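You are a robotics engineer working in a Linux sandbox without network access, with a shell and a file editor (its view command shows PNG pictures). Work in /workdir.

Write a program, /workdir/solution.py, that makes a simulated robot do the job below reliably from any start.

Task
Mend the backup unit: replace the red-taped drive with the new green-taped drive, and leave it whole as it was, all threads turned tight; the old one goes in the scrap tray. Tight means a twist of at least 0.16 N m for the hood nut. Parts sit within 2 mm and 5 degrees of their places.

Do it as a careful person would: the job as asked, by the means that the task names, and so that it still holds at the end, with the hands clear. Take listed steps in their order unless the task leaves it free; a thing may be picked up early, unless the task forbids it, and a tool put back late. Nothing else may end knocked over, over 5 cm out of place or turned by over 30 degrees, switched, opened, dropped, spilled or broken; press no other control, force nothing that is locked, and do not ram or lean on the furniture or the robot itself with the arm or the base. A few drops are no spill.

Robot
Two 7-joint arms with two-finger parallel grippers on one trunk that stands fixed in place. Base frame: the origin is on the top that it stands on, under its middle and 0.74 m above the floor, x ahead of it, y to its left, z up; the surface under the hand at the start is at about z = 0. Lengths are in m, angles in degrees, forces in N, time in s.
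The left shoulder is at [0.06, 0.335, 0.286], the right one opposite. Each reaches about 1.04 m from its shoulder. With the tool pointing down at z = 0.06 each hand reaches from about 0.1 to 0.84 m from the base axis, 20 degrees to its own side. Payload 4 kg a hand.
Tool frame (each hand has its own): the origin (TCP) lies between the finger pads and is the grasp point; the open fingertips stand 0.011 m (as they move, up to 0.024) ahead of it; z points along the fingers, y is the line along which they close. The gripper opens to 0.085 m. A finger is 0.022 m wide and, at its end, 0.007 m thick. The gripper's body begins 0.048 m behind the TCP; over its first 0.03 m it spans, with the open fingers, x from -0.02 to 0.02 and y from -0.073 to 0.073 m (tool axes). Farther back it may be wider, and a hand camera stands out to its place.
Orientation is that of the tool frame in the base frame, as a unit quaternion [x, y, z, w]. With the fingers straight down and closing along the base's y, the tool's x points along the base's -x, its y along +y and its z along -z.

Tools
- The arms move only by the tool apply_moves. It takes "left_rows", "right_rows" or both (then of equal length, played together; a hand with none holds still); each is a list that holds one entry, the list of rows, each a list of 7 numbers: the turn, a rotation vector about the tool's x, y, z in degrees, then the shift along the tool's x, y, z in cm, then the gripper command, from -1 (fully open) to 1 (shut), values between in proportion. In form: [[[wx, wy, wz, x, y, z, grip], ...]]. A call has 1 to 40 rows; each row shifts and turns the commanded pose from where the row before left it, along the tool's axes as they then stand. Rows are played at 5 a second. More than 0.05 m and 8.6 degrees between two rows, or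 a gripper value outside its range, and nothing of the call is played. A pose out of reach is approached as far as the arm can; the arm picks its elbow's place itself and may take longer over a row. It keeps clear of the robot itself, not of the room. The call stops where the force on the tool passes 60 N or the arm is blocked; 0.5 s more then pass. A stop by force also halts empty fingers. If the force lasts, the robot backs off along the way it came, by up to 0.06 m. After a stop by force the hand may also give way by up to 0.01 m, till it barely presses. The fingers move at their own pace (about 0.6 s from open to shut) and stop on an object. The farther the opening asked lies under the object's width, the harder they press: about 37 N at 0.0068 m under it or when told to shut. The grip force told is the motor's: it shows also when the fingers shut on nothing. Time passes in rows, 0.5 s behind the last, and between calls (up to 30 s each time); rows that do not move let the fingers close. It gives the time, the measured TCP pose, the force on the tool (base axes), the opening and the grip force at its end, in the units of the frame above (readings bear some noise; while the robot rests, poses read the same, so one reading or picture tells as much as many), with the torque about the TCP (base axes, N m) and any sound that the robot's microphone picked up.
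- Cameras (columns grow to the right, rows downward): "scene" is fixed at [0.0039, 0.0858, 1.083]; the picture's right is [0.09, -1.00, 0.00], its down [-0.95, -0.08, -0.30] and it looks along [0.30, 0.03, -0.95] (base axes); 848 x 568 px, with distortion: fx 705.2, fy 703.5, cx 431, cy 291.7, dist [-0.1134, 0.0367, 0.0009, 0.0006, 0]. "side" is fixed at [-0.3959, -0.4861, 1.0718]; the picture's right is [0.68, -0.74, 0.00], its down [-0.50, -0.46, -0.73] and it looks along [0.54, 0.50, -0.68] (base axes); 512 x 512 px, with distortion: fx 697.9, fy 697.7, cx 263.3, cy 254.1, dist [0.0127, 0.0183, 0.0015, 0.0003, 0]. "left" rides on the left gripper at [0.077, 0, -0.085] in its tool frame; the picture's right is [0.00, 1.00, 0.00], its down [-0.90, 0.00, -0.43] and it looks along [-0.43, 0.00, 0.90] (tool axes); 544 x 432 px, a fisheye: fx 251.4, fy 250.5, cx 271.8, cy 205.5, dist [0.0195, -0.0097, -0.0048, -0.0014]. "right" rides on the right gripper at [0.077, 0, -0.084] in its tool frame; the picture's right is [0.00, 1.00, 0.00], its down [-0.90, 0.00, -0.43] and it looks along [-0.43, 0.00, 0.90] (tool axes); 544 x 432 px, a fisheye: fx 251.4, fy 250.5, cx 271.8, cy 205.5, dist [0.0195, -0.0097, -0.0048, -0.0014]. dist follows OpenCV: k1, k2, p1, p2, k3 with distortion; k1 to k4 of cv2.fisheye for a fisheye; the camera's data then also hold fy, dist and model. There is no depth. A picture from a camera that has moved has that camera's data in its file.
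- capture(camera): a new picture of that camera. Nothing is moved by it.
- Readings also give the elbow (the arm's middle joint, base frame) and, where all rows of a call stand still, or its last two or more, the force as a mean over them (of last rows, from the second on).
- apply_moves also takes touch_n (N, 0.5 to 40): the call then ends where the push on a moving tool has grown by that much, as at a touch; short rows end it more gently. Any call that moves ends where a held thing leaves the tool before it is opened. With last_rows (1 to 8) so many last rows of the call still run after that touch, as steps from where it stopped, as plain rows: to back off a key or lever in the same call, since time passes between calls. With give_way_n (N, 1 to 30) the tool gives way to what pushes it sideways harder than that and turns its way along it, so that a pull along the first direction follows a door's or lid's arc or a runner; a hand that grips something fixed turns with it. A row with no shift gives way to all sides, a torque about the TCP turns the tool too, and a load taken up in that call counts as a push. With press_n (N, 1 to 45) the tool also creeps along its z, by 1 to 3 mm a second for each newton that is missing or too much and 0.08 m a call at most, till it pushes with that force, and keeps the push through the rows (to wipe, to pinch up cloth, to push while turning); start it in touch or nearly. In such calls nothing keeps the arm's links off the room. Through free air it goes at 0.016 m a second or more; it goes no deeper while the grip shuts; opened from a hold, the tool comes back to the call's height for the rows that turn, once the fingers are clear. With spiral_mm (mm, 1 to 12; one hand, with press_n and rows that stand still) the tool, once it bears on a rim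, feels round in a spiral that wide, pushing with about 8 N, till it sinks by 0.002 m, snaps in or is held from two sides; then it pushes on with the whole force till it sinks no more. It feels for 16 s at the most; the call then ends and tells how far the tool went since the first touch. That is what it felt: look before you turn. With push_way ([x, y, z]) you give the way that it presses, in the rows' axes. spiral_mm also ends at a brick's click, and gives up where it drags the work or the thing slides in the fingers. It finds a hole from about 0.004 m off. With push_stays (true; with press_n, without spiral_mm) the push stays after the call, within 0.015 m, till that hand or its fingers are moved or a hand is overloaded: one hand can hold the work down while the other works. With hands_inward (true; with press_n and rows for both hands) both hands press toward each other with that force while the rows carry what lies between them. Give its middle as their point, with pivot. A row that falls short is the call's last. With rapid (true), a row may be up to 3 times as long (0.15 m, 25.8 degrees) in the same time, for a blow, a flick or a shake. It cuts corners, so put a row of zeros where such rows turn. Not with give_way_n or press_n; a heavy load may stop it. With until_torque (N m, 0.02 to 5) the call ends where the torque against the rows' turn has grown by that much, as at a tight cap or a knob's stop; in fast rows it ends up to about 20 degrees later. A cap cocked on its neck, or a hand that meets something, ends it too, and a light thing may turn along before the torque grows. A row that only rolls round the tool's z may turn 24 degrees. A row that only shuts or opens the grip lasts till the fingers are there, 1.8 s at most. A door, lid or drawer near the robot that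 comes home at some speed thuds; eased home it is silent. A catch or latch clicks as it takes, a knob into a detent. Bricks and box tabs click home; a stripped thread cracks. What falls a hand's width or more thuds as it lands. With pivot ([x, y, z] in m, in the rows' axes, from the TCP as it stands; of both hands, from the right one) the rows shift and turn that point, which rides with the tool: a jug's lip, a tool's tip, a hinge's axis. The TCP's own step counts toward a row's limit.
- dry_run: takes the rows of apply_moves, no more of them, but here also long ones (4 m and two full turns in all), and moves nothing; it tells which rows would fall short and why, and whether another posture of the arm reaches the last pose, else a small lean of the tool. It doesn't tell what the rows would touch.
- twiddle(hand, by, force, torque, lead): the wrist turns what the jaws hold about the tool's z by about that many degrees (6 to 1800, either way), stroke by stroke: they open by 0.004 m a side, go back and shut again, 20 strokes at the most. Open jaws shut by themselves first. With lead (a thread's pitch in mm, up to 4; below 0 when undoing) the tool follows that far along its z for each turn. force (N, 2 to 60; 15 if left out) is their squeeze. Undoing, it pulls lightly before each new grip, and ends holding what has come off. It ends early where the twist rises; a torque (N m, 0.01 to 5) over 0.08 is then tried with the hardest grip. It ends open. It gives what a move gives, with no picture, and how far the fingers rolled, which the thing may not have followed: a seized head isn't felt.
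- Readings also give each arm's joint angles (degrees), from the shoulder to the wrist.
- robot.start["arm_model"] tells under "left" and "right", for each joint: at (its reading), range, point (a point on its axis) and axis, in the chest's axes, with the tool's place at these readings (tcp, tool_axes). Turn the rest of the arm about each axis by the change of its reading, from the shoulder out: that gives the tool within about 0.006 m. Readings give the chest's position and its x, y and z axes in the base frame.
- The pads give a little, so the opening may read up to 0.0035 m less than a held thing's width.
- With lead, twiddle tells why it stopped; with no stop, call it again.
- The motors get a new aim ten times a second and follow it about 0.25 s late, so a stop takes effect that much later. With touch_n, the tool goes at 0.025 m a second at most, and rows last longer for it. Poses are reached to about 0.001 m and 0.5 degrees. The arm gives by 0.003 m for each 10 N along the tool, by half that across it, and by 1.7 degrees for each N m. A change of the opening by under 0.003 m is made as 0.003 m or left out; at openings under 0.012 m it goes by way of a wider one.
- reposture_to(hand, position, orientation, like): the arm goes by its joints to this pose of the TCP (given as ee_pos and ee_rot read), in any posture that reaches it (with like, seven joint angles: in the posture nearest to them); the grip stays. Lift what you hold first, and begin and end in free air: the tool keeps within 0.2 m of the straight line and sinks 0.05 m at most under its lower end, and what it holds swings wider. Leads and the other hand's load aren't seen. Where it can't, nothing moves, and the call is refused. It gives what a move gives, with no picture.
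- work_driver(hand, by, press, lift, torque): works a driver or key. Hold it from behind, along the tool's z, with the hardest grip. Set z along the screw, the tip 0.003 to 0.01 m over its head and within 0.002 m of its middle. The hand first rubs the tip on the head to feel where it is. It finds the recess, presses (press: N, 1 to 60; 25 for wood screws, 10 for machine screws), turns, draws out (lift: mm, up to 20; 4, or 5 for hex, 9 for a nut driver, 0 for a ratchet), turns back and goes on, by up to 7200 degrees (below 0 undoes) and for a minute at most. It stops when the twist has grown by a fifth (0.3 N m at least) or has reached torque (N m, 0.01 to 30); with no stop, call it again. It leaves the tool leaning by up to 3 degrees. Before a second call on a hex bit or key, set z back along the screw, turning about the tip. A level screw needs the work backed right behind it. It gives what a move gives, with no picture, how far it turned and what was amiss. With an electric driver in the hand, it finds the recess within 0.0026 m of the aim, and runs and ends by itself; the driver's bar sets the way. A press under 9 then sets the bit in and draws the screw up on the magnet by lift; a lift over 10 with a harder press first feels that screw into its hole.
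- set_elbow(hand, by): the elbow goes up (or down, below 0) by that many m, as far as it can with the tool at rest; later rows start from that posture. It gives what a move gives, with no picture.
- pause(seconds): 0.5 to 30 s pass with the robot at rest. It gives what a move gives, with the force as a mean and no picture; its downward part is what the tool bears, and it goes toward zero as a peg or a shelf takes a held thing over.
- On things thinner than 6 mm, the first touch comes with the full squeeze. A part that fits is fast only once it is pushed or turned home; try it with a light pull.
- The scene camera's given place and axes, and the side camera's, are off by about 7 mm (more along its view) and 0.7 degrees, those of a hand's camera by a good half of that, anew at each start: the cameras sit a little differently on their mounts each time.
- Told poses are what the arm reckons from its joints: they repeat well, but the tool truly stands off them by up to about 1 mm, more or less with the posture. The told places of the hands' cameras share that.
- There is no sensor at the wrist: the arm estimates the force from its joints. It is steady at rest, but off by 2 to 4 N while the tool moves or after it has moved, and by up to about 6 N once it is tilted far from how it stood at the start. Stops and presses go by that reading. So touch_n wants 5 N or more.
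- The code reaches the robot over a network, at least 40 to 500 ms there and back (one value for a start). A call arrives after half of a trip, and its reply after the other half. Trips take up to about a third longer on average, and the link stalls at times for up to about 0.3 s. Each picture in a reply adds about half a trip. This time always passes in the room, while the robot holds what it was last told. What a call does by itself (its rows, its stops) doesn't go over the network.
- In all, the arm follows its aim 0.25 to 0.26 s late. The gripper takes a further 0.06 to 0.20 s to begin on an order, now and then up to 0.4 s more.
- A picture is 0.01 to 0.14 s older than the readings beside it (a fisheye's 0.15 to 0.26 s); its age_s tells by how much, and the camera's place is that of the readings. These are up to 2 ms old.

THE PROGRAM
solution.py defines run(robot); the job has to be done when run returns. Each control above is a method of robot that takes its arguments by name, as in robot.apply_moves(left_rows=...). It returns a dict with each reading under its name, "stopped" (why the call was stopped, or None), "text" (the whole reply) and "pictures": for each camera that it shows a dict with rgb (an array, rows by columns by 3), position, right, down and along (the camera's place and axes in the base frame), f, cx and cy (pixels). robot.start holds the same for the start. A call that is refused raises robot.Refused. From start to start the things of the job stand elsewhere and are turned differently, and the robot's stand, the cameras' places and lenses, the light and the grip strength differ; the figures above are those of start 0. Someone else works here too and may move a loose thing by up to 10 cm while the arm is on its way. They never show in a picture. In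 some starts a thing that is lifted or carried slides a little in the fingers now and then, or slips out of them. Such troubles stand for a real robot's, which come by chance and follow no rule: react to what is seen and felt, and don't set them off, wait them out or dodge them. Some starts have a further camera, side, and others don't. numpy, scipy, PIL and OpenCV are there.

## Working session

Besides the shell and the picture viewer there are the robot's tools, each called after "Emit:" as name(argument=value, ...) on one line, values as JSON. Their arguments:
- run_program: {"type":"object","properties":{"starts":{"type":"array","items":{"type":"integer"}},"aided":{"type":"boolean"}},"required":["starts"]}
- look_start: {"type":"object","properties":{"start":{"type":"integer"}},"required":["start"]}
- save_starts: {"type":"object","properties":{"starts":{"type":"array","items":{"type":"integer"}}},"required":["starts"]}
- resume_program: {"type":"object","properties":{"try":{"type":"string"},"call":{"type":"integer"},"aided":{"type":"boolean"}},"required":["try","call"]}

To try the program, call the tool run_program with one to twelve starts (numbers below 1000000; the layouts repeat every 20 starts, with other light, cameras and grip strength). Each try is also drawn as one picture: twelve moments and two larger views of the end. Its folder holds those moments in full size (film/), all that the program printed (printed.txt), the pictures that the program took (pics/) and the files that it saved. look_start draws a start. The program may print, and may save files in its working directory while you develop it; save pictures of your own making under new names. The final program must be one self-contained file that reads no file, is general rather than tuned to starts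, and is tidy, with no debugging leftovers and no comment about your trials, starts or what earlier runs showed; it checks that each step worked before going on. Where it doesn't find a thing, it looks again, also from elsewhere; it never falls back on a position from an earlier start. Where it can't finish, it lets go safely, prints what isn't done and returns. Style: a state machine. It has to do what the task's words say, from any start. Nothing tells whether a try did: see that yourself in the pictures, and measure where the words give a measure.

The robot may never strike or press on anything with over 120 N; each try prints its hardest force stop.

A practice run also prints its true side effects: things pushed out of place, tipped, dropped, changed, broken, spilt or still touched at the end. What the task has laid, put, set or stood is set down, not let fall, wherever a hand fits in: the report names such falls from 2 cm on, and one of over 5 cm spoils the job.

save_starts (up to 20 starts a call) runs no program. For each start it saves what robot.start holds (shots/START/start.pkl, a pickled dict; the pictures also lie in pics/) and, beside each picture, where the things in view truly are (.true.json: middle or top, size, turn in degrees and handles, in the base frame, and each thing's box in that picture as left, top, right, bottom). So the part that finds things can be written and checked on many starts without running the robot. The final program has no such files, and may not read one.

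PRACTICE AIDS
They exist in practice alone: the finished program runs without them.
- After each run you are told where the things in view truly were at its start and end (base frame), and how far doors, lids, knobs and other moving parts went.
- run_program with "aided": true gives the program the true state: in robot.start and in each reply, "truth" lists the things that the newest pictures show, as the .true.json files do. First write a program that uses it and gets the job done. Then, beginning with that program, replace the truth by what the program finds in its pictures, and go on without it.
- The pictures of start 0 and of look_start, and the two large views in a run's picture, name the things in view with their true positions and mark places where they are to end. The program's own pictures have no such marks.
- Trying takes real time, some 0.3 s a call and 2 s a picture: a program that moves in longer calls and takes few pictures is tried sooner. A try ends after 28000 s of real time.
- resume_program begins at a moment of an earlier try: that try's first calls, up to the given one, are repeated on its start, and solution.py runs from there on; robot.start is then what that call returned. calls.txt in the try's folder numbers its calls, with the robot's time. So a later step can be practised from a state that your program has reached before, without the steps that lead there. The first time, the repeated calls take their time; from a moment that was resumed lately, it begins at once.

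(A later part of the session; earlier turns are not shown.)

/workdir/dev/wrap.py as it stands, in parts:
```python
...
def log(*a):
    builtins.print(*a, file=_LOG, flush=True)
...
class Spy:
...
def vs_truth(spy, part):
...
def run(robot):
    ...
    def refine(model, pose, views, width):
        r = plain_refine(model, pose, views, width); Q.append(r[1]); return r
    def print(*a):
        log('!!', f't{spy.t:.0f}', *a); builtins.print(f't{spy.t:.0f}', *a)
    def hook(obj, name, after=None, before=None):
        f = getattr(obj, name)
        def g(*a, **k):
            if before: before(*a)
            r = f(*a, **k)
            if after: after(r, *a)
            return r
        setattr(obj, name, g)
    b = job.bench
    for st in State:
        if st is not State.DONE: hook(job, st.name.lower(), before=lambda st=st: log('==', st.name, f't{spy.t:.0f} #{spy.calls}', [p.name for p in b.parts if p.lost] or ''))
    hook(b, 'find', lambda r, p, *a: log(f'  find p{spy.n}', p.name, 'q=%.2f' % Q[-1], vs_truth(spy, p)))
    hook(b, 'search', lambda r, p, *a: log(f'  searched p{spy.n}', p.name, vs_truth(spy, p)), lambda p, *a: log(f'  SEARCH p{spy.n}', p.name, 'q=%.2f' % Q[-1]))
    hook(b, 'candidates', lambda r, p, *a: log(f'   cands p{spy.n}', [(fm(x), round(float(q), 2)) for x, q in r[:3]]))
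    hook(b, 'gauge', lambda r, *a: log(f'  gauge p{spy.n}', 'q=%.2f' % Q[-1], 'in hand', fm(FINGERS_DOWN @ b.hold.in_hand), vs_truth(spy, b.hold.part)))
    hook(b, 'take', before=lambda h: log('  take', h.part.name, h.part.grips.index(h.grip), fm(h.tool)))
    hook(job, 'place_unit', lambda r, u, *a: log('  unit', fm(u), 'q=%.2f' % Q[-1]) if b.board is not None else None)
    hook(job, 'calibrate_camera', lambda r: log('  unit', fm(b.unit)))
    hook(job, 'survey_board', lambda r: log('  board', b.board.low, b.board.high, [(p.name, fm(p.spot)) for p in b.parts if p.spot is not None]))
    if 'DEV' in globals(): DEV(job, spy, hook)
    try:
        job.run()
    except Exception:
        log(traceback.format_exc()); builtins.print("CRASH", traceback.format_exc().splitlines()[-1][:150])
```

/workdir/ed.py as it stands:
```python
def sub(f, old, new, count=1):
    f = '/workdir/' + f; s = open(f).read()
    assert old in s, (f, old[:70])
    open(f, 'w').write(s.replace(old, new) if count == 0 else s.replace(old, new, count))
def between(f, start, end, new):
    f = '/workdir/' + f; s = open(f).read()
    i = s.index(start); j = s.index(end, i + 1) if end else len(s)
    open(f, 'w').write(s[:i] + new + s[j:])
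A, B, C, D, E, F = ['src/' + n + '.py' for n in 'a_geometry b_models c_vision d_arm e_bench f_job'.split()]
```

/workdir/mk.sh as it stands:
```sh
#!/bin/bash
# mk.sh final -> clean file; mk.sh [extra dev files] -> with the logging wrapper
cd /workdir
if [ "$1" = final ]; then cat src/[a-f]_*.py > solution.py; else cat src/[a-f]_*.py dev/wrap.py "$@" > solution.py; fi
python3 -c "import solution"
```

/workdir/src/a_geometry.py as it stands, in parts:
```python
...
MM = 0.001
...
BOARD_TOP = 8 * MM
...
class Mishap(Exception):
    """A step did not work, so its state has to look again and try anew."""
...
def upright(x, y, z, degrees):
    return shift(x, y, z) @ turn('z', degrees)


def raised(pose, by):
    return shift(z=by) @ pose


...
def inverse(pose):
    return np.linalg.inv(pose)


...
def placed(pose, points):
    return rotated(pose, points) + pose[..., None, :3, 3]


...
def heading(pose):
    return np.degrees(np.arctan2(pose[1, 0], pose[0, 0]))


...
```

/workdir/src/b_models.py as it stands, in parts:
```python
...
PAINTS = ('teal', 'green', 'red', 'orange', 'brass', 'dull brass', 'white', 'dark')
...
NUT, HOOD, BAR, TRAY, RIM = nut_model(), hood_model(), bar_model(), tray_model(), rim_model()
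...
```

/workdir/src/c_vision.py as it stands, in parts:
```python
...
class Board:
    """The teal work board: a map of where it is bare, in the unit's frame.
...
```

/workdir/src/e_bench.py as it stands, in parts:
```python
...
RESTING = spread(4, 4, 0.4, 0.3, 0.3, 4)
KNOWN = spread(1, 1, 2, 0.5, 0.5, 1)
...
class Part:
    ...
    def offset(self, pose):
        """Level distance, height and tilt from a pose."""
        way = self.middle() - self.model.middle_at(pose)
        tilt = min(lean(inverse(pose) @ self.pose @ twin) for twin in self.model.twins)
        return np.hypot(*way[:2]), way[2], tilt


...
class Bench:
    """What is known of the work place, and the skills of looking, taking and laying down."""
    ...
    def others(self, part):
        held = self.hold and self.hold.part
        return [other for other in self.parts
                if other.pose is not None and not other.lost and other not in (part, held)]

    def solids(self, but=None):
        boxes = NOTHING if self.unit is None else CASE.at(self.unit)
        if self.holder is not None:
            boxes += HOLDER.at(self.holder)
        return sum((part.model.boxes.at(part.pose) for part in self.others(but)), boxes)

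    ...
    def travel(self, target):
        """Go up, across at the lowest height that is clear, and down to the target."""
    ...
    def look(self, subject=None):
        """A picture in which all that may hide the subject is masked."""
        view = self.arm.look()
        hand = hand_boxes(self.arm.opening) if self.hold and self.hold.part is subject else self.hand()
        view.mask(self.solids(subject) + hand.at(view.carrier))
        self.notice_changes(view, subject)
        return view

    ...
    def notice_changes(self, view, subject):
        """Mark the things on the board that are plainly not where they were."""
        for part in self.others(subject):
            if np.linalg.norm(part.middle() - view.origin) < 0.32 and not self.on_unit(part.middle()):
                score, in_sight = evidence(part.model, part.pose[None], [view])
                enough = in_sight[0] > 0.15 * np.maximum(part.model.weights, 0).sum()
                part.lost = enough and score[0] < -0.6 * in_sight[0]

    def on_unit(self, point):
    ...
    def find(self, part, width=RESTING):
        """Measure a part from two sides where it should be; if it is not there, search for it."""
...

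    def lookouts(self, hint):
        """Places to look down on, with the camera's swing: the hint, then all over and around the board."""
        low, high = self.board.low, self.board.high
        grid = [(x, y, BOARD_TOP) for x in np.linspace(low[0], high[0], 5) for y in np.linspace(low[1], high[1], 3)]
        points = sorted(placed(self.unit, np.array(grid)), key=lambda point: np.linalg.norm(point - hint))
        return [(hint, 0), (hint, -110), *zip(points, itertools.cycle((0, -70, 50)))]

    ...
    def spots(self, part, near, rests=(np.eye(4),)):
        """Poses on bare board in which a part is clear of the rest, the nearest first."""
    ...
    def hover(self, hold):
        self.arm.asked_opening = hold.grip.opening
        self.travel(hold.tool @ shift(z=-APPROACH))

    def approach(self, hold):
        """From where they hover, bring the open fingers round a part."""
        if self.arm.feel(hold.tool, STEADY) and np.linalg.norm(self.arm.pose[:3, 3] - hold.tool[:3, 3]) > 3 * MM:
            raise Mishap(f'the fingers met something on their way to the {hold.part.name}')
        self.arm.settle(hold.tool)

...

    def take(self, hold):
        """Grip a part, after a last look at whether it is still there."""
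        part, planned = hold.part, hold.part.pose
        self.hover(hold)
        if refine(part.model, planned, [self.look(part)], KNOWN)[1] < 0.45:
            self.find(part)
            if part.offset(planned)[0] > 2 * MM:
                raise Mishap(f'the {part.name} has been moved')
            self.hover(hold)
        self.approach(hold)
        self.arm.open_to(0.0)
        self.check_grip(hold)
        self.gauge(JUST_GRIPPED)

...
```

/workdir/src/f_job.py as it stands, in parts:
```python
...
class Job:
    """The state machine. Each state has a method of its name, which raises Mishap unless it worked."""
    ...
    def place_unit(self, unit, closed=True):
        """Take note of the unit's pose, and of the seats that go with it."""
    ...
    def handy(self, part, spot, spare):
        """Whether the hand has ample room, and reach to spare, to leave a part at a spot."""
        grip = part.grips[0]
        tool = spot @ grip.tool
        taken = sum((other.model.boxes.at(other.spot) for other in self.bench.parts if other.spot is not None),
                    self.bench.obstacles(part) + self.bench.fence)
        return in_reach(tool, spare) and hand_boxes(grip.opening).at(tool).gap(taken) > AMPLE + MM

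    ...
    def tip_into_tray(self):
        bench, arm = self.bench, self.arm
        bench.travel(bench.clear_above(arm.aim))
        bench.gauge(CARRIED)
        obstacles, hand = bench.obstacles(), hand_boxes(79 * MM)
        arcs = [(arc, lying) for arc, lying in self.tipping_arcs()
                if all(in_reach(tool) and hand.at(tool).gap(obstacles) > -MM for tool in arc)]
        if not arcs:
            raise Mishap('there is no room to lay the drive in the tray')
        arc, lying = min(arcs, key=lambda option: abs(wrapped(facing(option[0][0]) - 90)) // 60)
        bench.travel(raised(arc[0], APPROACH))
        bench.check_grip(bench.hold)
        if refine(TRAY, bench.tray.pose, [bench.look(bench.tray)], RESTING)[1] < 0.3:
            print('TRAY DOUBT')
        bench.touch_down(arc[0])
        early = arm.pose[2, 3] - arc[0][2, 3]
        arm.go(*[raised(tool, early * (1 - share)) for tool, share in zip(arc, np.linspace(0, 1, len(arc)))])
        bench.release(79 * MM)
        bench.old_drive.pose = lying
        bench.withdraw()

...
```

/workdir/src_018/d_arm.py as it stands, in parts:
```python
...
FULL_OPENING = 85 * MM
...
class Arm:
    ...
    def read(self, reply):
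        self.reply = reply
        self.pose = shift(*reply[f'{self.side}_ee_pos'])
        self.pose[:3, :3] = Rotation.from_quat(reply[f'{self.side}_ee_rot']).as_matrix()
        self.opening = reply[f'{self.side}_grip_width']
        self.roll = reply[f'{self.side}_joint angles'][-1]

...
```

```bash
cd /workdir && cat > e1.py <<'E'
from ed import *
sub(E, """        return [other for other in self.parts
                if other.pose is not None and not other.lost and other not in (part, held)]
""", """        return [other for other in self.parts if other.pose is not None and other not in (part, held)]
""")
sub(E, """                enough = in_sight[0] > 0.15 * np.maximum(part.model.weights, 0).sum()
                part.lost = enough and score[0] < -0.6 * in_sight[0]
""", """                if in_sight[0] > 0.15 * np.maximum(part.model.weights, 0).sum() and score[0] < -0.6 * in_sight[0]:
                    part.lost = True
""")
between(E, "    def take(self, hold):", "        self.approach(hold)\n", '''    def take(self, hold):
        self.hover(hold)
        if not self.still_there(hold.part):
            raise Mishap(f'the {hold.part.name} has been moved')
''')
sub(E, "    def lookouts(", '''    def still_there(self, part):
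        """Look once more from where the hand is; in doubt, find the part anew and come back."""
        planned, ready, opening = part.pose, self.arm.aim, self.arm.asked_opening
        if refine(part.model, planned, [self.look(part)], KNOWN)[1] < 0.45:
            self.find(part)
            if part.offset(planned)[0] > 3 * MM:
                return False
            self.arm.asked_opening = opening
            self.travel(ready)
        return True

    def lookouts(''')
sub(F, """        if refine(TRAY, bench.tray.pose, [bench.look(bench.tray)], RESTING)[1] < 0.3:
            print('TRAY DOUBT')
""", """        if not bench.still_there(bench.tray):
            return self.tip_into_tray()
""")
sub('dev/wrap.py', "    hook(b, 'take',", "    hook(b, 'still_there', lambda r, p: log(f'  there p{spy.n}', p.name, 'q=%.2f' % Q[-1], r, vs_truth(spy, p)))\n    hook(b, 'take',")
E
python3 e1.py && ./mk.sh && cat st.py | head -30; cat > dev/t7.py <<'E'
# parking on synthetic layouts
exec(open('/workdir/dev/off.py').read())
class FakeArm:
    opening=asked_opening=FULL_OPENING
def make(cx,cy,tray=(35,-285,90)):
    job=Job.__new__(Job); job.arm=FakeArm(); b=job.bench=Bench(job.arm)
    job.place_unit(upright(cx,cy,0,90))
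    b.tray.pose=upright(cx+tray[0]*MM,cy+tray[1]*MM,BOARD_TOP,tray[2]); b.new_drive.pose=upright(cx+.035,cy-.15,BOARD_TOP,90)
    b.holder=raised(b.new_drive.pose,-BOARD_TOP)
    class V:
        paints=np.zeros((2,1,len(PAINTS))); paints[1,0,0]=1
        def lookup(s,P):
            ok=(P[...,0]>cx-.085)&(P[...,0]<cx+.195)&(abs(P[...,1]-cy)<.38)
            S=b.solids()
            for f,h in zip(S.frames,S.halves):
                l=placed(inverse(f),P); ok&=~(np.abs(l[...,:2])<h[:2]+.003).all(-1)
            return ok.astype(int),0*ok.astype(int),ok|True
    b.board=Board(b.unit,[V()]); b.fence=b.board.fence
    return job
def park(job):
    b=job.bench; b.new_drive.spot=b.new_drive.pose
    for part in (b.hood,b.bar,*b.nuts):
        part.spot=next((spot for spare in (35*MM,10*MM) for spot in b.spots(part,part.seat[:3,3]) if job.handy(part,spot,spare)),None)
    b.new_drive.spot=None
if __name__=='__main__':
  for cx in (.24,.29):
    for cy in (0,.05,.1,.15,.2):
      for tray in ((35,-285,90),)+(((-2,-242,9),) if cy==.15 else ()):
        job=make(cx,cy,tray); t=time.time(); park(job); b=job.bench
        print(cx,cy,'%.1fs'%(time.time()-t),[None if p.spot is None else '%d %d h%d'%(*((p.spot[:2,3]-[cx,cy])*1000),heading(p.spot)) for p in (b.hood,b.bar,*b.nuts)])
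E
python3 dev/t7.py
```

```text
import sys,re,glob,numpy as np,collections
S=collections.defaultdict(list)
for f in sorted(sum((glob.glob(f'runs/{r}_start*/log.txt') for r in sys.argv[1:]),[])):
    st=''
    for l in open(f):
        if l.startswith('=='): st=l.split()[1]
        m=re.match(r'  (find|gauge|searched) p\d+ (.*?)(q=([\d.]+))? ?(in hand .*?\) )?\(.*err=\((.*?)\)',l)
        if m:
            key=(m[1],re.sub('right |left ','',m[2].strip()) or re.sub('_RIGHT|_LEFT','',st)); S[key].append([float(m[4] or 1),*map(float,m[6].split())])
        if 'spiral' in l: S[('spiral',st)].append([0,0,0,0])
        if 'SEARCH' in l and st not in('SURVEY_BOARD',): S[('SEARCH',l.split(' ',4)[4].split(' q=')[0])].append([0,0,0,0])
for k,v in sorted(S.items()):
    v=np.array(v); print(f'{k[0]:8} {k[1]:18} n={len(v):3}', '' if k[0] in('spiral','SEARCH') else f'q {v[:,0].min():.2f}/{np.median(v[:,0]):.2f} err med {np.round(np.median(v[:,1:],0),1)} max {np.round(np.abs(v[:,1:]).max(0),1)}')
0.24 0 0.2s ['124 -4 h89', '4 180 h89', '155 -116 h89', '60 132 h89']
0.24 0.05 0.3s ['124 -4 h89', '36 180 h89', '155 -116 h89', '92 132 h89']
0.24 0.1 0.4s ['124 -4 h89', '60 180 h89', '155 -116 h89', '116 131 h89']
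0.24 0.15 0.4s ['124 -4 h89', '155 -180 h89', '-60 -188 h0', '60 132 h89']
0.24 0.15 0.5s ['124 -4 h89', '155 -180 h89', '60 132 h89', '132 107 h89']
0.24 0.2 1.3s ['124 -4 h89', '155 -180 h89', '-60 -188 h0', '-60 -252 h0']
0.29 0 0.2s ['124 -4 h89', '4 180 h89', '155 -116 h89', '-51 132 h89']
0.29 0.05 0.2s ['124 -4 h89', '4 180 h89', '155 -116 h89', '60 132 h89']
0.29 0.1 0.2s ['124 -4 h89', '4 180 h89', '-60 -188 h0', '60 132 h89']
0.29 0.15 0.3s ['124 -4 h89', '155 -180 h89', '-60 -188 h0', '12 132 h89']
0.29 0.15 1.3s ['124 -4 h89', '155 -180 h89', '12 132 h89', '131 -284 h89']
0.29 0.2 1.2s ['124 -4 h89', '155 -180 h89', '-60 -188 h0', '-60 -252 h0']
```

Emit:
run_program(starts=[41,53,47,54,58,40,42,43,45,48,50,51], aided=true)

```text
start 41: the program ran to its end; ended at 1341 s after 399 calls; force stops 0; side effects: none; picture: runs/019_start41/film.png
truly, at the start (base frame, m): black hood middle [0.29, 0.2, 0.123], turned -90.0 degrees; green-taped drive middle [0.325, 0.05, 0.058], turned -90.0 degrees; hood nut middle [0.29, 0.266, 0.141], turned -90.0 degrees; hood nut middle [0.29, 0.134, 0.141], turned -90.0 degrees; scrap top [0.325, -0.085, 0.012], turned -90.0 degrees; backup unit case middle [0.29, 0.2, 0.077], turned -90.0 degrees; scrap tray middle [0.325, -0.085, 0.026], turned -90.0 degrees; drive leaflet middle [0.599, 0.445, 0.133], turned -89.0 degrees; teal work board middle [0.345, 0.2, 0.019], turned -90.0 degrees; rumpled work t-shirt middle [0.592, -0.007, 0.044], its own corners (two of the hem, then the upper outer ends) [[0.498, -0.015, 0.003], [0.602, 0.011, 0.002], [0.511, -0.136, 0.012], [0.523, 0.052, 0.001]], the middle of its top edge [0.702, -0.039, 0.005], 12% lying open
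truly, at the end (base frame, m): black hood middle [0.29, 0.2, 0.123], turned -90.0 degrees; green-taped drive middle [0.29, 0.185, 0.07], turned -90.0 degrees; hood nut middle [0.29, 0.266, 0.141], turned -146.0 degrees; hood nut middle [0.29, 0.134, 0.141], turned 137.0 degrees; red-taped drive middle [0.325, -0.095, 0.017], turned 68.0 degrees; scrap top [0.325, -0.085, 0.012], turned -90.0 degrees; scrap tray middle [0.325, -0.085, 0.026], turned -90.0 degrees; rumpled work t-shirt middle [0.592, -0.007, 0.044], its own corners (two of the hem, then the upper outer ends) [[0.498, -0.015, 0.003], [0.602, 0.011, 0.002], [0.511, -0.136, 0.012], [0.523, 0.052, 0.001]], the middle of its top edge [0.702, -0.039, 0.005], 12% lying open; backup unit case middle [0.29, 0.2, 0.077], turned -90.0 degrees; folded work t-shirt middle [0.394, -0.389, 0.029], turned -89.0 degrees; folded work t-shirt middle [0.411, -0.384, 0.009], turned -91.0 degrees; teal work board middle [0.345, 0.2, 0.019], turned -90.0 degrees
t1017 fit left nut: the left hood nut is not tight
t1286 fit right nut: the right hood nut is not tight
t1341 The backup unit is mended.

start 53: the program ran to its end; ended at 1361 s after 398 calls; force stops 0; side effects: none; picture: runs/019_start53/film.png
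truly, at the start (base frame, m): black hood middle [0.29, 0.2, 0.123], turned -90.0 degrees; green-taped drive middle [0.325, 0.05, 0.058], turned -90.0 degrees; hood nut middle [0.29, 0.266, 0.141], turned -90.0 degrees; hood nut middle [0.29, 0.134, 0.141], turned -90.0 degrees; scrap top [0.325, -0.085, 0.012], turned -90.0 degrees; backup unit case middle [0.29, 0.2, 0.077], turned -90.0 degrees; scrap tray middle [0.325, -0.085, 0.026], turned -90.0 degrees; teal work board middle [0.345, 0.2, 0.019], turned -90.0 degrees; rumpled work t-shirt middle [0.592, -0.007, 0.044], its own corners (two of the hem, then the upper outer ends) [[0.498, -0.015, 0.003], [0.602, 0.011, 0.002], [0.511, -0.136, 0.012], [0.523, 0.052, 0.001]], the middle of its top edge [0.702, -0.039, 0.005], 12% lying open; drive leaflet middle [0.63, 0.403, 0.133], turned -91.0 degrees
truly, at the end (base frame, m): black hood middle [0.291, 0.2, 0.123], turned -90.0 degrees; green-taped drive middle [0.29, 0.185, 0.07], turned -90.0 degrees; hood nut middle [0.29, 0.266, 0.141], turned -142.0 degrees; hood nut middle [0.29, 0.134, 0.141], turned -149.0 degrees; red-taped drive middle [0.326, -0.092, 0.017], turned 68.0 degrees; scrap top [0.325, -0.085, 0.012], turned -90.0 degrees; scrap tray middle [0.325, -0.085, 0.026], turned -90.0 degrees; rumpled work t-shirt middle [0.592, -0.007, 0.044], its own corners (two of the hem, then the upper outer ends) [[0.498, -0.015, 0.003], [0.602, 0.011, 0.002], [0.511, -0.136, 0.012], [0.523, 0.052, 0.001]], the middle of its top edge [0.702, -0.039, 0.005], 12% lying open; backup unit case middle [0.29, 0.2, 0.077], turned -90.0 degrees; folded work t-shirt middle [0.394, -0.389, 0.029], turned -89.0 degrees; folded work t-shirt middle [0.411, -0.384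, 0.009], turned -91.0 degrees; teal work board middle [0.345, 0.2, 0.019], turned -90.0 degrees
t1361 The backup unit is mended.

start 47: the program ran to its end; ended at 1312 s after 370 calls; force stops 0; side effects: none; picture: runs/019_start47/film.png
truly, at the start (base frame, m): black hood middle [0.29, 0.0, 0.123], turned -90.0 degrees; green-taped drive middle [0.325, -0.15, 0.058], turned -90.0 degrees; hood nut middle [0.29, 0.066, 0.141], turned -90.0 degrees; hood nut middle [0.29, -0.066, 0.141], turned -90.0 degrees; scrap top [0.325, -0.285, 0.012], turned -90.0 degrees; scrap tray middle [0.325, -0.285, 0.026], turned -90.0 degrees; rumpled work t-shirt middle [0.592, -0.207, 0.044], its own corners (two of the hem, then the upper outer ends) [[0.498, -0.215, 0.003], [0.602, -0.189, 0.002], [0.511, -0.336, 0.012], [0.523, -0.148, 0.001]], the middle of its top edge [0.702, -0.239, 0.005], 12% lying open; backup unit case middle [0.29, 0.0, 0.077], turned -90.0 degrees; teal work board middle [0.345, 0.0, 0.019], turned -90.0 degrees; drive leaflet middle [0.627, 0.183, 0.133], turned -90.0 degrees
truly, at the end (base frame, m): black hood middle [0.289, 0.001, 0.123], turned -90.0 degrees; green-taped drive middle [0.29, -0.015, 0.07], turned -90.0 degrees; hood nut middle [0.29, 0.066, 0.141], turned -130.0 degrees; hood nut middle [0.29, -0.066, 0.141], turned -129.0 degrees; red-taped drive middle [0.326, -0.293, 0.017], turned 69.0 degrees; scrap top [0.325, -0.285, 0.012], turned -90.0 degrees; scrap tray middle [0.325, -0.285, 0.026], turned -90.0 degrees; rumpled work t-shirt middle [0.592, -0.207, 0.044], its own corners (two of the hem, then the upper outer ends) [[0.498, -0.215, 0.003], [0.602, -0.189, 0.002], [0.511,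 -0.336, 0.012], [0.523, -0.148, 0.001]], the middle of its top edge [0.702, -0.239, 0.005], 12% lying open; backup unit case middle [0.29, 0.0, 0.077], turned -90.0 degrees; folded work t-shirt middle [0.394, -0.589, 0.029], turned -89.0 degrees; folded work t-shirt middle [0.411, -0.584, 0.009], turned -91.0 degrees; teal work board middle [0.345, 0.0, 0.019], turned -90.0 degrees
t1312 The backup unit is mended.

start 54: the program ran to its end; ended at 1288 s after 364 calls; force stops 0; side effects: none; picture: runs/019_start54/film.png
truly, at the start (base frame, m): black hood middle [0.24, 0.05, 0.123], turned -90.0 degrees; green-taped drive middle [0.275, -0.1, 0.058], turned -90.0 degrees; hood nut middle [0.24, 0.116, 0.141], turned -90.0 degrees; hood nut middle [0.24, -0.016, 0.141], turned -90.0 degrees; scrap top [0.275, -0.235, 0.012], turned -90.0 degrees; drive leaflet middle [0.582, 0.214, 0.133], turned -89.0 degrees; rumpled work t-shirt middle [0.542, -0.157, 0.044], its own corners (two of the hem, then the upper outer ends) [[0.448, -0.165, 0.003], [0.552, -0.139, 0.002], [0.461, -0.286, 0.012], [0.473, -0.098, 0.001]], the middle of its top edge [0.652, -0.189, 0.005], 12% lying open; scrap tray middle [0.275, -0.235, 0.026], turned -90.0 degrees; backup unit case middle [0.24, 0.05, 0.077], turned -90.0 degrees; teal work board middle [0.295, 0.05, 0.019], turned -90.0 degrees
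truly, at the end (base frame, m): black hood middle [0.24, 0.05, 0.123], turned -90.0 degrees; green-taped drive middle [0.24, 0.035, 0.07], turned -90.0 degrees; hood nut middle [0.24, 0.116, 0.141], turned -129.0 degrees; hood nut middle [0.24, -0.016, 0.141], turned -132.0 degrees; red-taped drive middle [0.274, -0.228, 0.017], turned -80.0 degrees; scrap top [0.275, -0.235, 0.012], turned -90.0 degrees; scrap tray middle [0.275, -0.235, 0.026], turned -90.0 degrees; rumpled work t-shirt middle [0.542, -0.157, 0.044], its own corners (two of the hem, then the upper outer ends) [[0.448, -0.165, 0.003], [0.552, -0.139, 0.002], [0.461, -0.286, 0.012], [0.473, -0.098, 0.001]], the middle of its top edge [0.652, -0.189, 0.005], 12% lying open; backup unit case middle [0.24, 0.05, 0.077], turned -90.0 degrees; teal work board middle [0.295, 0.05, 0.019], turned -90.0 degrees; folded work t-shirt middle [0.344, -0.539, 0.029], turned -89.0 degrees; folded work t-shirt middle [0.361, -0.534, 0.009], turned -91.0 degrees
t661 scrap old drive: the arm did not get there (out of reach)
t1288 The backup unit is mended.

start 58: the program ran to its end; ended at 2033 s after 412 calls; force stops 0; side effects: none; picture: runs/019_start58/film.png
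truly, at the start (base frame, m): black hood middle [0.29, 0.15, 0.123], turned -90.0 degrees; green-taped drive middle [0.325, 0.0, 0.058], turned -90.0 degrees; hood nut middle [0.29, 0.216, 0.141], turned -90.0 degrees; hood nut middle [0.29, 0.084, 0.141], turned -90.0 degrees; scrap top [0.288, -0.092, 0.012], turned 9.0 degrees; scrap tray middle [0.288, -0.092, 0.026], turned 9.0 degrees; backup unit case middle [0.29, 0.15, 0.077], turned -90.0 degrees; rumpled work t-shirt middle [0.592, -0.057, 0.044], its own corners (two of the hem, then the upper outer ends) [[0.498, -0.065, 0.003], [0.602, -0.039, 0.002], [0.511, -0.186, 0.012], [0.523, 0.002, 0.001]], the middle of its top edge [0.702, -0.089, 0.005], 12% lying open; teal work board middle [0.345, 0.15, 0.019], turned -90.0 degrees; drive leaflet middle [0.617, 0.304, 0.133], turned -87.0 degrees
truly, at the end (base frame, m): black hood middle [0.289, 0.15, 0.123], turned -90.0 degrees; green-taped drive middle [0.29, 0.135, 0.07], turned -90.0 degrees; hood nut middle [0.29, 0.216, 0.141], turned 150.0 degrees; hood nut middle [0.289, 0.084, 0.141], turned -149.0 degrees; red-taped drive middle [0.277, -0.093, 0.017], turned -16.0 degrees; scrap top [0.288, -0.092, 0.012], turned 9.0 degrees; scrap tray middle [0.288, -0.092, 0.026], turned 9.0 degrees; backup unit case middle [0.29, 0.15, 0.077], turned -90.0 degrees; teal work board middle [0.345, 0.15, 0.019], turned -90.0 degrees; rumpled work t-shirt middle [0.592, -0.057, 0.044], its own corners (two of the hem, then the upper outer ends) [[0.498, -0.065, 0.003], [0.602, -0.039, 0.002], [0.511, -0.186, 0.012], [0.523, 0.002, 0.001]], the middle of its top edge [0.702, -0.089, 0.005], 12% lying open
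t1305 fit left nut: the left hood nut is not tight
t1467 fit left nut: the left hood nut is not tight
t2033 The backup unit is mended.

start 40: the program ran to its end; ended at 1439 s after 376 calls; force stops 0; side effects: none; picture: runs/019_start40/film.png
truly, at the start (base frame, m): black hood middle [0.29, 0.15, 0.123], turned -90.0 degrees; green-taped drive middle [0.325, 0.0, 0.058], turned -90.0 degrees; hood nut middle [0.29, 0.216, 0.141], turned -90.0 degrees; hood nut middle [0.29, 0.084, 0.141], turned -90.0 degrees; scrap top [0.325, -0.135, 0.012], turned -90.0 degrees; scrap tray middle [0.325, -0.135, 0.026], turned -90.0 degrees; backup unit case middle [0.29, 0.15, 0.077], turned -90.0 degrees; teal work board middle [0.345, 0.15, 0.019], turned -90.0 degrees; rumpled work t-shirt middle [0.592, -0.057, 0.044], its own corners (two of the hem, then the upper outer ends) [[0.498, -0.065, 0.003], [0.602, -0.039, 0.002], [0.511, -0.186, 0.012], [0.523, 0.002, 0.001]], the middle of its top edge [0.702, -0.089, 0.005], 12% lying open; drive leaflet middle [0.624, 0.362, 0.133], turned -93.0 degrees
truly, at the end (base frame, m): black hood middle [0.29, 0.15, 0.123], turned -90.0 degrees; green-taped drive middle [0.29, 0.135, 0.07], turned -90.0 degrees; hood nut middle [0.29, 0.216, 0.141], turned -137.0 degrees; hood nut middle [0.29, 0.084, 0.141], turned 112.0 degrees; red-taped drive middle [0.327, -0.144, 0.017], turned 70.0 degrees; scrap top [0.325, -0.135, 0.012], turned -90.0 degrees; scrap tray middle [0.325, -0.135, 0.026], turned -90.0 degrees; rumpled work t-shirt middle [0.592, -0.057, 0.044], its own corners (two of the hem, then the upper outer ends) [[0.498, -0.065, 0.003], [0.602, -0.039, 0.002], [0.511, -0.186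, 0.012], [0.523, 0.002, 0.001]], the middle of its top edge [0.702, -0.089, 0.005], 12% lying open; backup unit case middle [0.29, 0.15, 0.077], turned -90.0 degrees; folded work t-shirt middle [0.394, -0.439, 0.029], turned -89.0 degrees; folded work t-shirt middle [0.411, -0.434, 0.009], turned -91.0 degrees; teal work board middle [0.345, 0.15, 0.019], turned -90.0 degrees
t1439 The backup unit is mended.

start 42: the program ran to its end; ended at 1509 s after 390 calls; force stops 0; side effects: none; picture: runs/019_start42/film.png
truly, at the start (base frame, m): black hood middle [0.29, 0.1, 0.123], turned -90.0 degrees; green-taped drive middle [0.325, -0.05, 0.058], turned -90.0 degrees; hood nut middle [0.29, 0.166, 0.141], turned -90.0 degrees; hood nut middle [0.29, 0.034, 0.141], turned -90.0 degrees; scrap top [0.325, -0.185, 0.012], turned -90.0 degrees; drive leaflet middle [0.616, 0.284, 0.133], turned -95.0 degrees; scrap tray middle [0.325, -0.185, 0.026], turned -90.0 degrees; backup unit case middle [0.29, 0.1, 0.077], turned -90.0 degrees; rumpled work t-shirt middle [0.592, -0.107, 0.044], its own corners (two of the hem, then the upper outer ends) [[0.498, -0.115, 0.003], [0.602, -0.089, 0.002], [0.511, -0.236, 0.012], [0.523, -0.048, 0.001]], the middle of its top edge [0.702, -0.139, 0.005], 12% lying open; teal work board middle [0.345, 0.1, 0.019], turned -90.0 degrees
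truly, at the end (base frame, m): black hood middle [0.289, 0.1, 0.123], turned -90.0 degrees; green-taped drive middle [0.29, 0.085, 0.07], turned -90.0 degrees; hood nut middle [0.29, 0.166, 0.141], turned -144.0 degrees; hood nut middle [0.29, 0.034, 0.141], turned -138.0 degrees; red-taped drive middle [0.325, -0.195, 0.017], turned 69.0 degrees; scrap top [0.325, -0.185, 0.012], turned -90.0 degrees; scrap tray middle [0.325, -0.185, 0.026], turned -90.0 degrees; rumpled work t-shirt middle [0.592, -0.107, 0.044], its own corners (two of the hem, then the upper outer ends) [[0.498, -0.115, 0.003], [0.602, -0.089, 0.002], [0.511, -0.236, 0.012], [0.523, -0.048, 0.001]], the middle of its top edge [0.702, -0.139, 0.005], 12% lying open; backup unit case middle [0.29, 0.1, 0.077], turned -90.0 degrees; folded work t-shirt middle [0.394, -0.489, 0.029], turned -89.0 degrees; folded work t-shirt middle [0.411, -0.484, 0.009], turned -91.0 degrees; teal work board middle [0.345, 0.1, 0.019], turned -90.0 degrees
t1455 fit right nut: the right hood nut is not tight
t1509 The backup unit is mended.

start 43: the program ran to its end; ended at 1472 s after 394 calls; force stops 0; side effects: none; picture: runs/019_start43/film.png
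truly, at the start (base frame, m): black hood middle [0.29, 0.1, 0.123], turned -90.0 degrees; green-taped drive middle [0.325, -0.05, 0.058], turned -90.0 degrees; hood nut middle [0.29, 0.166, 0.141], turned -90.0 degrees; hood nut middle [0.29, 0.034, 0.141], turned -90.0 degrees; scrap top [0.325, -0.185, 0.012], turned -90.0 degrees; rumpled work t-shirt middle [0.592, -0.107, 0.044], its own corners (two of the hem, then the upper outer ends) [[0.498, -0.115, 0.003], [0.602, -0.089, 0.002], [0.511, -0.236, 0.012], [0.523, -0.048, 0.001]], the middle of its top edge [0.702, -0.139, 0.005], 12% lying open; drive leaflet middle [0.61, 0.269, 0.133], turned -90.0 degrees; backup unit case middle [0.29, 0.1, 0.077], turned -90.0 degrees; scrap tray middle [0.325, -0.185, 0.026], turned -90.0 degrees; teal work board middle [0.345, 0.1, 0.019], turned -90.0 degrees
truly, at the end (base frame, m): black hood middle [0.29, 0.1, 0.123], turned -90.0 degrees; green-taped drive middle [0.29, 0.085, 0.07], turned -90.0 degrees; hood nut middle [0.29, 0.166, 0.141], turned -132.0 degrees; hood nut middle [0.29, 0.034, 0.141], turned -126.0 degrees; red-taped drive middle [0.326, -0.196, 0.017], turned 70.0 degrees; scrap top [0.325, -0.185, 0.012], turned -90.0 degrees; scrap tray middle [0.325, -0.185, 0.026], turned -90.0 degrees; rumpled work t-shirt middle [0.592, -0.107, 0.044], its own corners (two of the hem, then the upper outer ends) [[0.498, -0.115, 0.003], [0.602, -0.089, 0.002], [0.511, -0.236, 0.012], [0.523, -0.048, 0.001]], the middle of its top edge [0.702, -0.139, 0.005], 12% lying open; folded work t-shirt middle [0.394, -0.489, 0.029], turned -89.0 degrees; backup unit case middle [0.29, 0.1, 0.077], turned -90.0 degrees; folded work t-shirt middle [0.411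, -0.484, 0.009], turned -91.0 degrees; teal work board middle [0.345, 0.1, 0.019], turned -90.0 degrees
t847 fit bar: the retaining bar has been moved
t1472 The backup unit is mended.

start 45: the program ran to its end; ended at 1363 s after 391 calls; force stops 0; side effects: none; picture: runs/019_start45/film.png
truly, at the start (base frame, m): black hood middle [0.29, 0.1, 0.123], turned -90.0 degrees; green-taped drive middle [0.325, -0.05, 0.058], turned -90.0 degrees; hood nut middle [0.29, 0.166, 0.141], turned -90.0 degrees; hood nut middle [0.29, 0.034, 0.141], turned -90.0 degrees; scrap top [0.325, -0.185, 0.012], turned -90.0 degrees; drive leaflet middle [0.605, 0.217, 0.133], turned -92.0 degrees; backup unit case middle [0.29, 0.1, 0.077], turned -90.0 degrees; scrap tray middle [0.325, -0.185, 0.026], turned -90.0 degrees; teal work board middle [0.345, 0.1, 0.019], turned -90.0 degrees; rumpled work t-shirt middle [0.592, -0.107, 0.044], its own corners (two of the hem, then the upper outer ends) [[0.498, -0.115, 0.003], [0.602, -0.089, 0.002], [0.511, -0.236, 0.012], [0.523, -0.048, 0.001]], the middle of its top edge [0.702, -0.139, 0.005], 12% lying open
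truly, at the end (base frame, m): black hood middle [0.291, 0.101, 0.123], turned -90.0 degrees; green-taped drive middle [0.29, 0.085, 0.07], turned -90.0 degrees; hood nut middle [0.29, 0.166, 0.141], turned -49.0 degrees; hood nut middle [0.29, 0.034, 0.141], turned -125.0 degrees; red-taped drive middle [0.327, -0.193, 0.017], turned 70.0 degrees; scrap top [0.325, -0.185, 0.012], turned -90.0 degrees; scrap tray middle [0.325, -0.185, 0.026], turned -90.0 degrees; rumpled work t-shirt middle [0.592, -0.107, 0.044], its own corners (two of the hem, then the upper outer ends) [[0.498, -0.115, 0.003], [0.602, -0.089, 0.002], [0.511, -0.236, 0.012], [0.523, -0.048, 0.001]], the middle of its top edge [0.702, -0.139, 0.005], 12% lying open; backup unit case middle [0.29, 0.1, 0.077], turned -90.0 degrees; folded work t-shirt middle [0.394, -0.489, 0.029], turned -89.0 degrees; folded work t-shirt middle [0.411, -0.484, 0.009], turned -91.0 degrees; teal work board middle [0.345, 0.1, 0.019], turned -90.0 degrees
t1363 The backup unit is mended.

start 48: the program ran to its end; ended at 1396 s after 374 calls; force stops 0; side effects: none; picture: runs/019_start48/film.png
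truly, at the start (base frame, m): black hood middle [0.29, 0.1, 0.123], turned -90.0 degrees; green-taped drive middle [0.325, -0.05, 0.058], turned -90.0 degrees; hood nut middle [0.29, 0.166, 0.141], turned -90.0 degrees; hood nut middle [0.29, 0.034, 0.141], turned -90.0 degrees; scrap top [0.325, -0.185, 0.012], turned -90.0 degrees; drive leaflet middle [0.601, 0.315, 0.133], turned -91.0 degrees; backup unit case middle [0.29, 0.1, 0.077], turned -90.0 degrees; scrap tray middle [0.325, -0.185, 0.026], turned -90.0 degrees; teal work board middle [0.345, 0.1, 0.019], turned -90.0 degrees; rumpled work t-shirt middle [0.592, -0.107, 0.044], its own corners (two of the hem, then the upper outer ends) [[0.498, -0.115, 0.003], [0.602, -0.089, 0.002], [0.511, -0.236, 0.012], [0.523, -0.048, 0.001]], the middle of its top edge [0.702, -0.139, 0.005], 12% lying open
truly, at the end (base frame, m): black hood middle [0.29, 0.1, 0.123], turned -90.0 degrees; green-taped drive middle [0.29, 0.085, 0.07], turned -90.0 degrees; hood nut middle [0.29, 0.166, 0.141], turned -135.0 degrees; hood nut middle [0.29, 0.034, 0.141], turned -133.0 degrees; red-taped drive middle [0.325, -0.196, 0.017], turned 68.0 degrees; scrap top [0.325, -0.185, 0.012], turned -90.0 degrees; scrap tray middle [0.325, -0.185, 0.026], turned -90.0 degrees; rumpled work t-shirt middle [0.592, -0.107, 0.044], its own corners (two of the hem, then the upper outer ends) [[0.498, -0.115, 0.003], [0.602, -0.089, 0.002], [0.511, -0.236, 0.012], [0.523, -0.048, 0.001]], the middle of its top edge [0.702, -0.139, 0.005], 12% lying open; backup unit case middle [0.29, 0.1, 0.077], turned -90.0 degrees; folded work t-shirt middle [0.394, -0.489, 0.029], turned -89.0 degrees; folded work t-shirt middle [0.411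, -0.484, 0.009], turned -91.0 degrees; teal work board middle [0.345, 0.1, 0.019], turned -90.0 degrees
t1395 The backup unit is mended.

start 50: the program ran to its end; ended at 1282 s after 381 calls; force stops 0; side effects: none; picture: runs/019_start50/film.png
truly, at the start (base frame, m): black hood middle [0.29, 0.1, 0.123], turned -90.0 degrees; green-taped drive middle [0.325, -0.05, 0.058], turned -90.0 degrees; hood nut middle [0.29, 0.166, 0.141], turned -90.0 degrees; hood nut middle [0.29, 0.034, 0.141], turned -90.0 degrees; scrap top [0.325, -0.185, 0.012], turned -90.0 degrees; rumpled work t-shirt middle [0.592, -0.107, 0.044], its own corners (two of the hem, then the upper outer ends) [[0.498, -0.115, 0.003], [0.602, -0.089, 0.002], [0.511, -0.236, 0.012], [0.523, -0.048, 0.001]], the middle of its top edge [0.702, -0.139, 0.005], 12% lying open; scrap tray middle [0.325, -0.185, 0.026], turned -90.0 degrees; backup unit case middle [0.29, 0.1, 0.077], turned -90.0 degrees; teal work board middle [0.345, 0.1, 0.019], turned -90.0 degrees; drive leaflet middle [0.623, 0.215, 0.133], turned -86.0 degrees
truly, at the end (base frame, m): black hood middle [0.291, 0.099, 0.123], turned -90.0 degrees; green-taped drive middle [0.29, 0.085, 0.07], turned -90.0 degrees; hood nut middle [0.29, 0.166, 0.141], turned -110.0 degrees; hood nut middle [0.29, 0.034, 0.141], turned 143.0 degrees; red-taped drive middle [0.326, -0.194, 0.017], turned 69.0 degrees; scrap top [0.325, -0.185, 0.012], turned -90.0 degrees; scrap tray middle [0.325, -0.185, 0.026], turned -90.0 degrees; rumpled work t-shirt middle [0.592, -0.107, 0.044], its own corners (two of the hem, then the upper outer ends) [[0.498, -0.115, 0.003], [0.602, -0.089, 0.002], [0.511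, -0.236, 0.012], [0.523, -0.048, 0.001]], the middle of its top edge [0.702, -0.139, 0.005], 12% lying open; backup unit case middle [0.29, 0.1, 0.077], turned -90.0 degrees; folded work t-shirt middle [0.394, -0.489, 0.029], turned -89.0 degrees; folded work t-shirt middle [0.411, -0.484, 0.009], turned -91.0 degrees; teal work board middle [0.345, 0.1, 0.019], turned -90.0 degrees
t1282 The backup unit is mended.

start 51: the program ran to its end; ended at 1314 s after 397 calls; force stops 0; side effects: none; picture: runs/019_start51/film.png
truly, at the start (base frame, m): black hood middle [0.29, 0.1, 0.123], turned -90.0 degrees; green-taped drive middle [0.325, -0.05, 0.058], turned -90.0 degrees; hood nut middle [0.29, 0.166, 0.141], turned -90.0 degrees; hood nut middle [0.29, 0.034, 0.141], turned -90.0 degrees; scrap top [0.325, -0.185, 0.012], turned -90.0 degrees; drive leaflet middle [0.605, 0.337, 0.133], turned -88.0 degrees; backup unit case middle [0.29, 0.1, 0.077], turned -90.0 degrees; scrap tray middle [0.325, -0.185, 0.026], turned -90.0 degrees; teal work board middle [0.345, 0.1, 0.019], turned -90.0 degrees; rumpled work t-shirt middle [0.592, -0.107, 0.044], its own corners (two of the hem, then the upper outer ends) [[0.498, -0.115, 0.003], [0.602, -0.089, 0.002], [0.511, -0.236, 0.012], [0.523, -0.048, 0.001]], the middle of its top edge [0.702, -0.139, 0.005], 12% lying open
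truly, at the end (base frame, m): black hood middle [0.29, 0.1, 0.123], turned -90.0 degrees; green-taped drive middle [0.29, 0.085, 0.07], turned -90.0 degrees; hood nut middle [0.29, 0.166, 0.141], turned -131.0 degrees; hood nut middle [0.29, 0.034, 0.141], turned -131.0 degrees; red-taped drive middle [0.324, -0.195, 0.017], turned 68.0 degrees; scrap top [0.325, -0.185, 0.012], turned -90.0 degrees; scrap tray middle [0.325, -0.185, 0.026], turned -90.0 degrees; rumpled work t-shirt middle [0.592, -0.107, 0.044], its own corners (two of the hem, then the upper outer ends) [[0.498, -0.115, 0.003], [0.602, -0.089, 0.002], [0.511, -0.236, 0.012], [0.523, -0.048, 0.001]], the middle of its top edge [0.702, -0.139, 0.005], 12% lying open; backup unit case middle [0.29, 0.1, 0.077], turned -90.0 degrees; folded work t-shirt middle [0.394, -0.489, 0.029], turned -89.0 degrees; folded work t-shirt middle [0.411, -0.484, 0.009], turned -91.0 degrees; teal work board middle [0.345, 0.1, 0.019], turned -90.0 degrees
t778 fit hood: the hood has been moved
t1314 The backup unit is mended.
```

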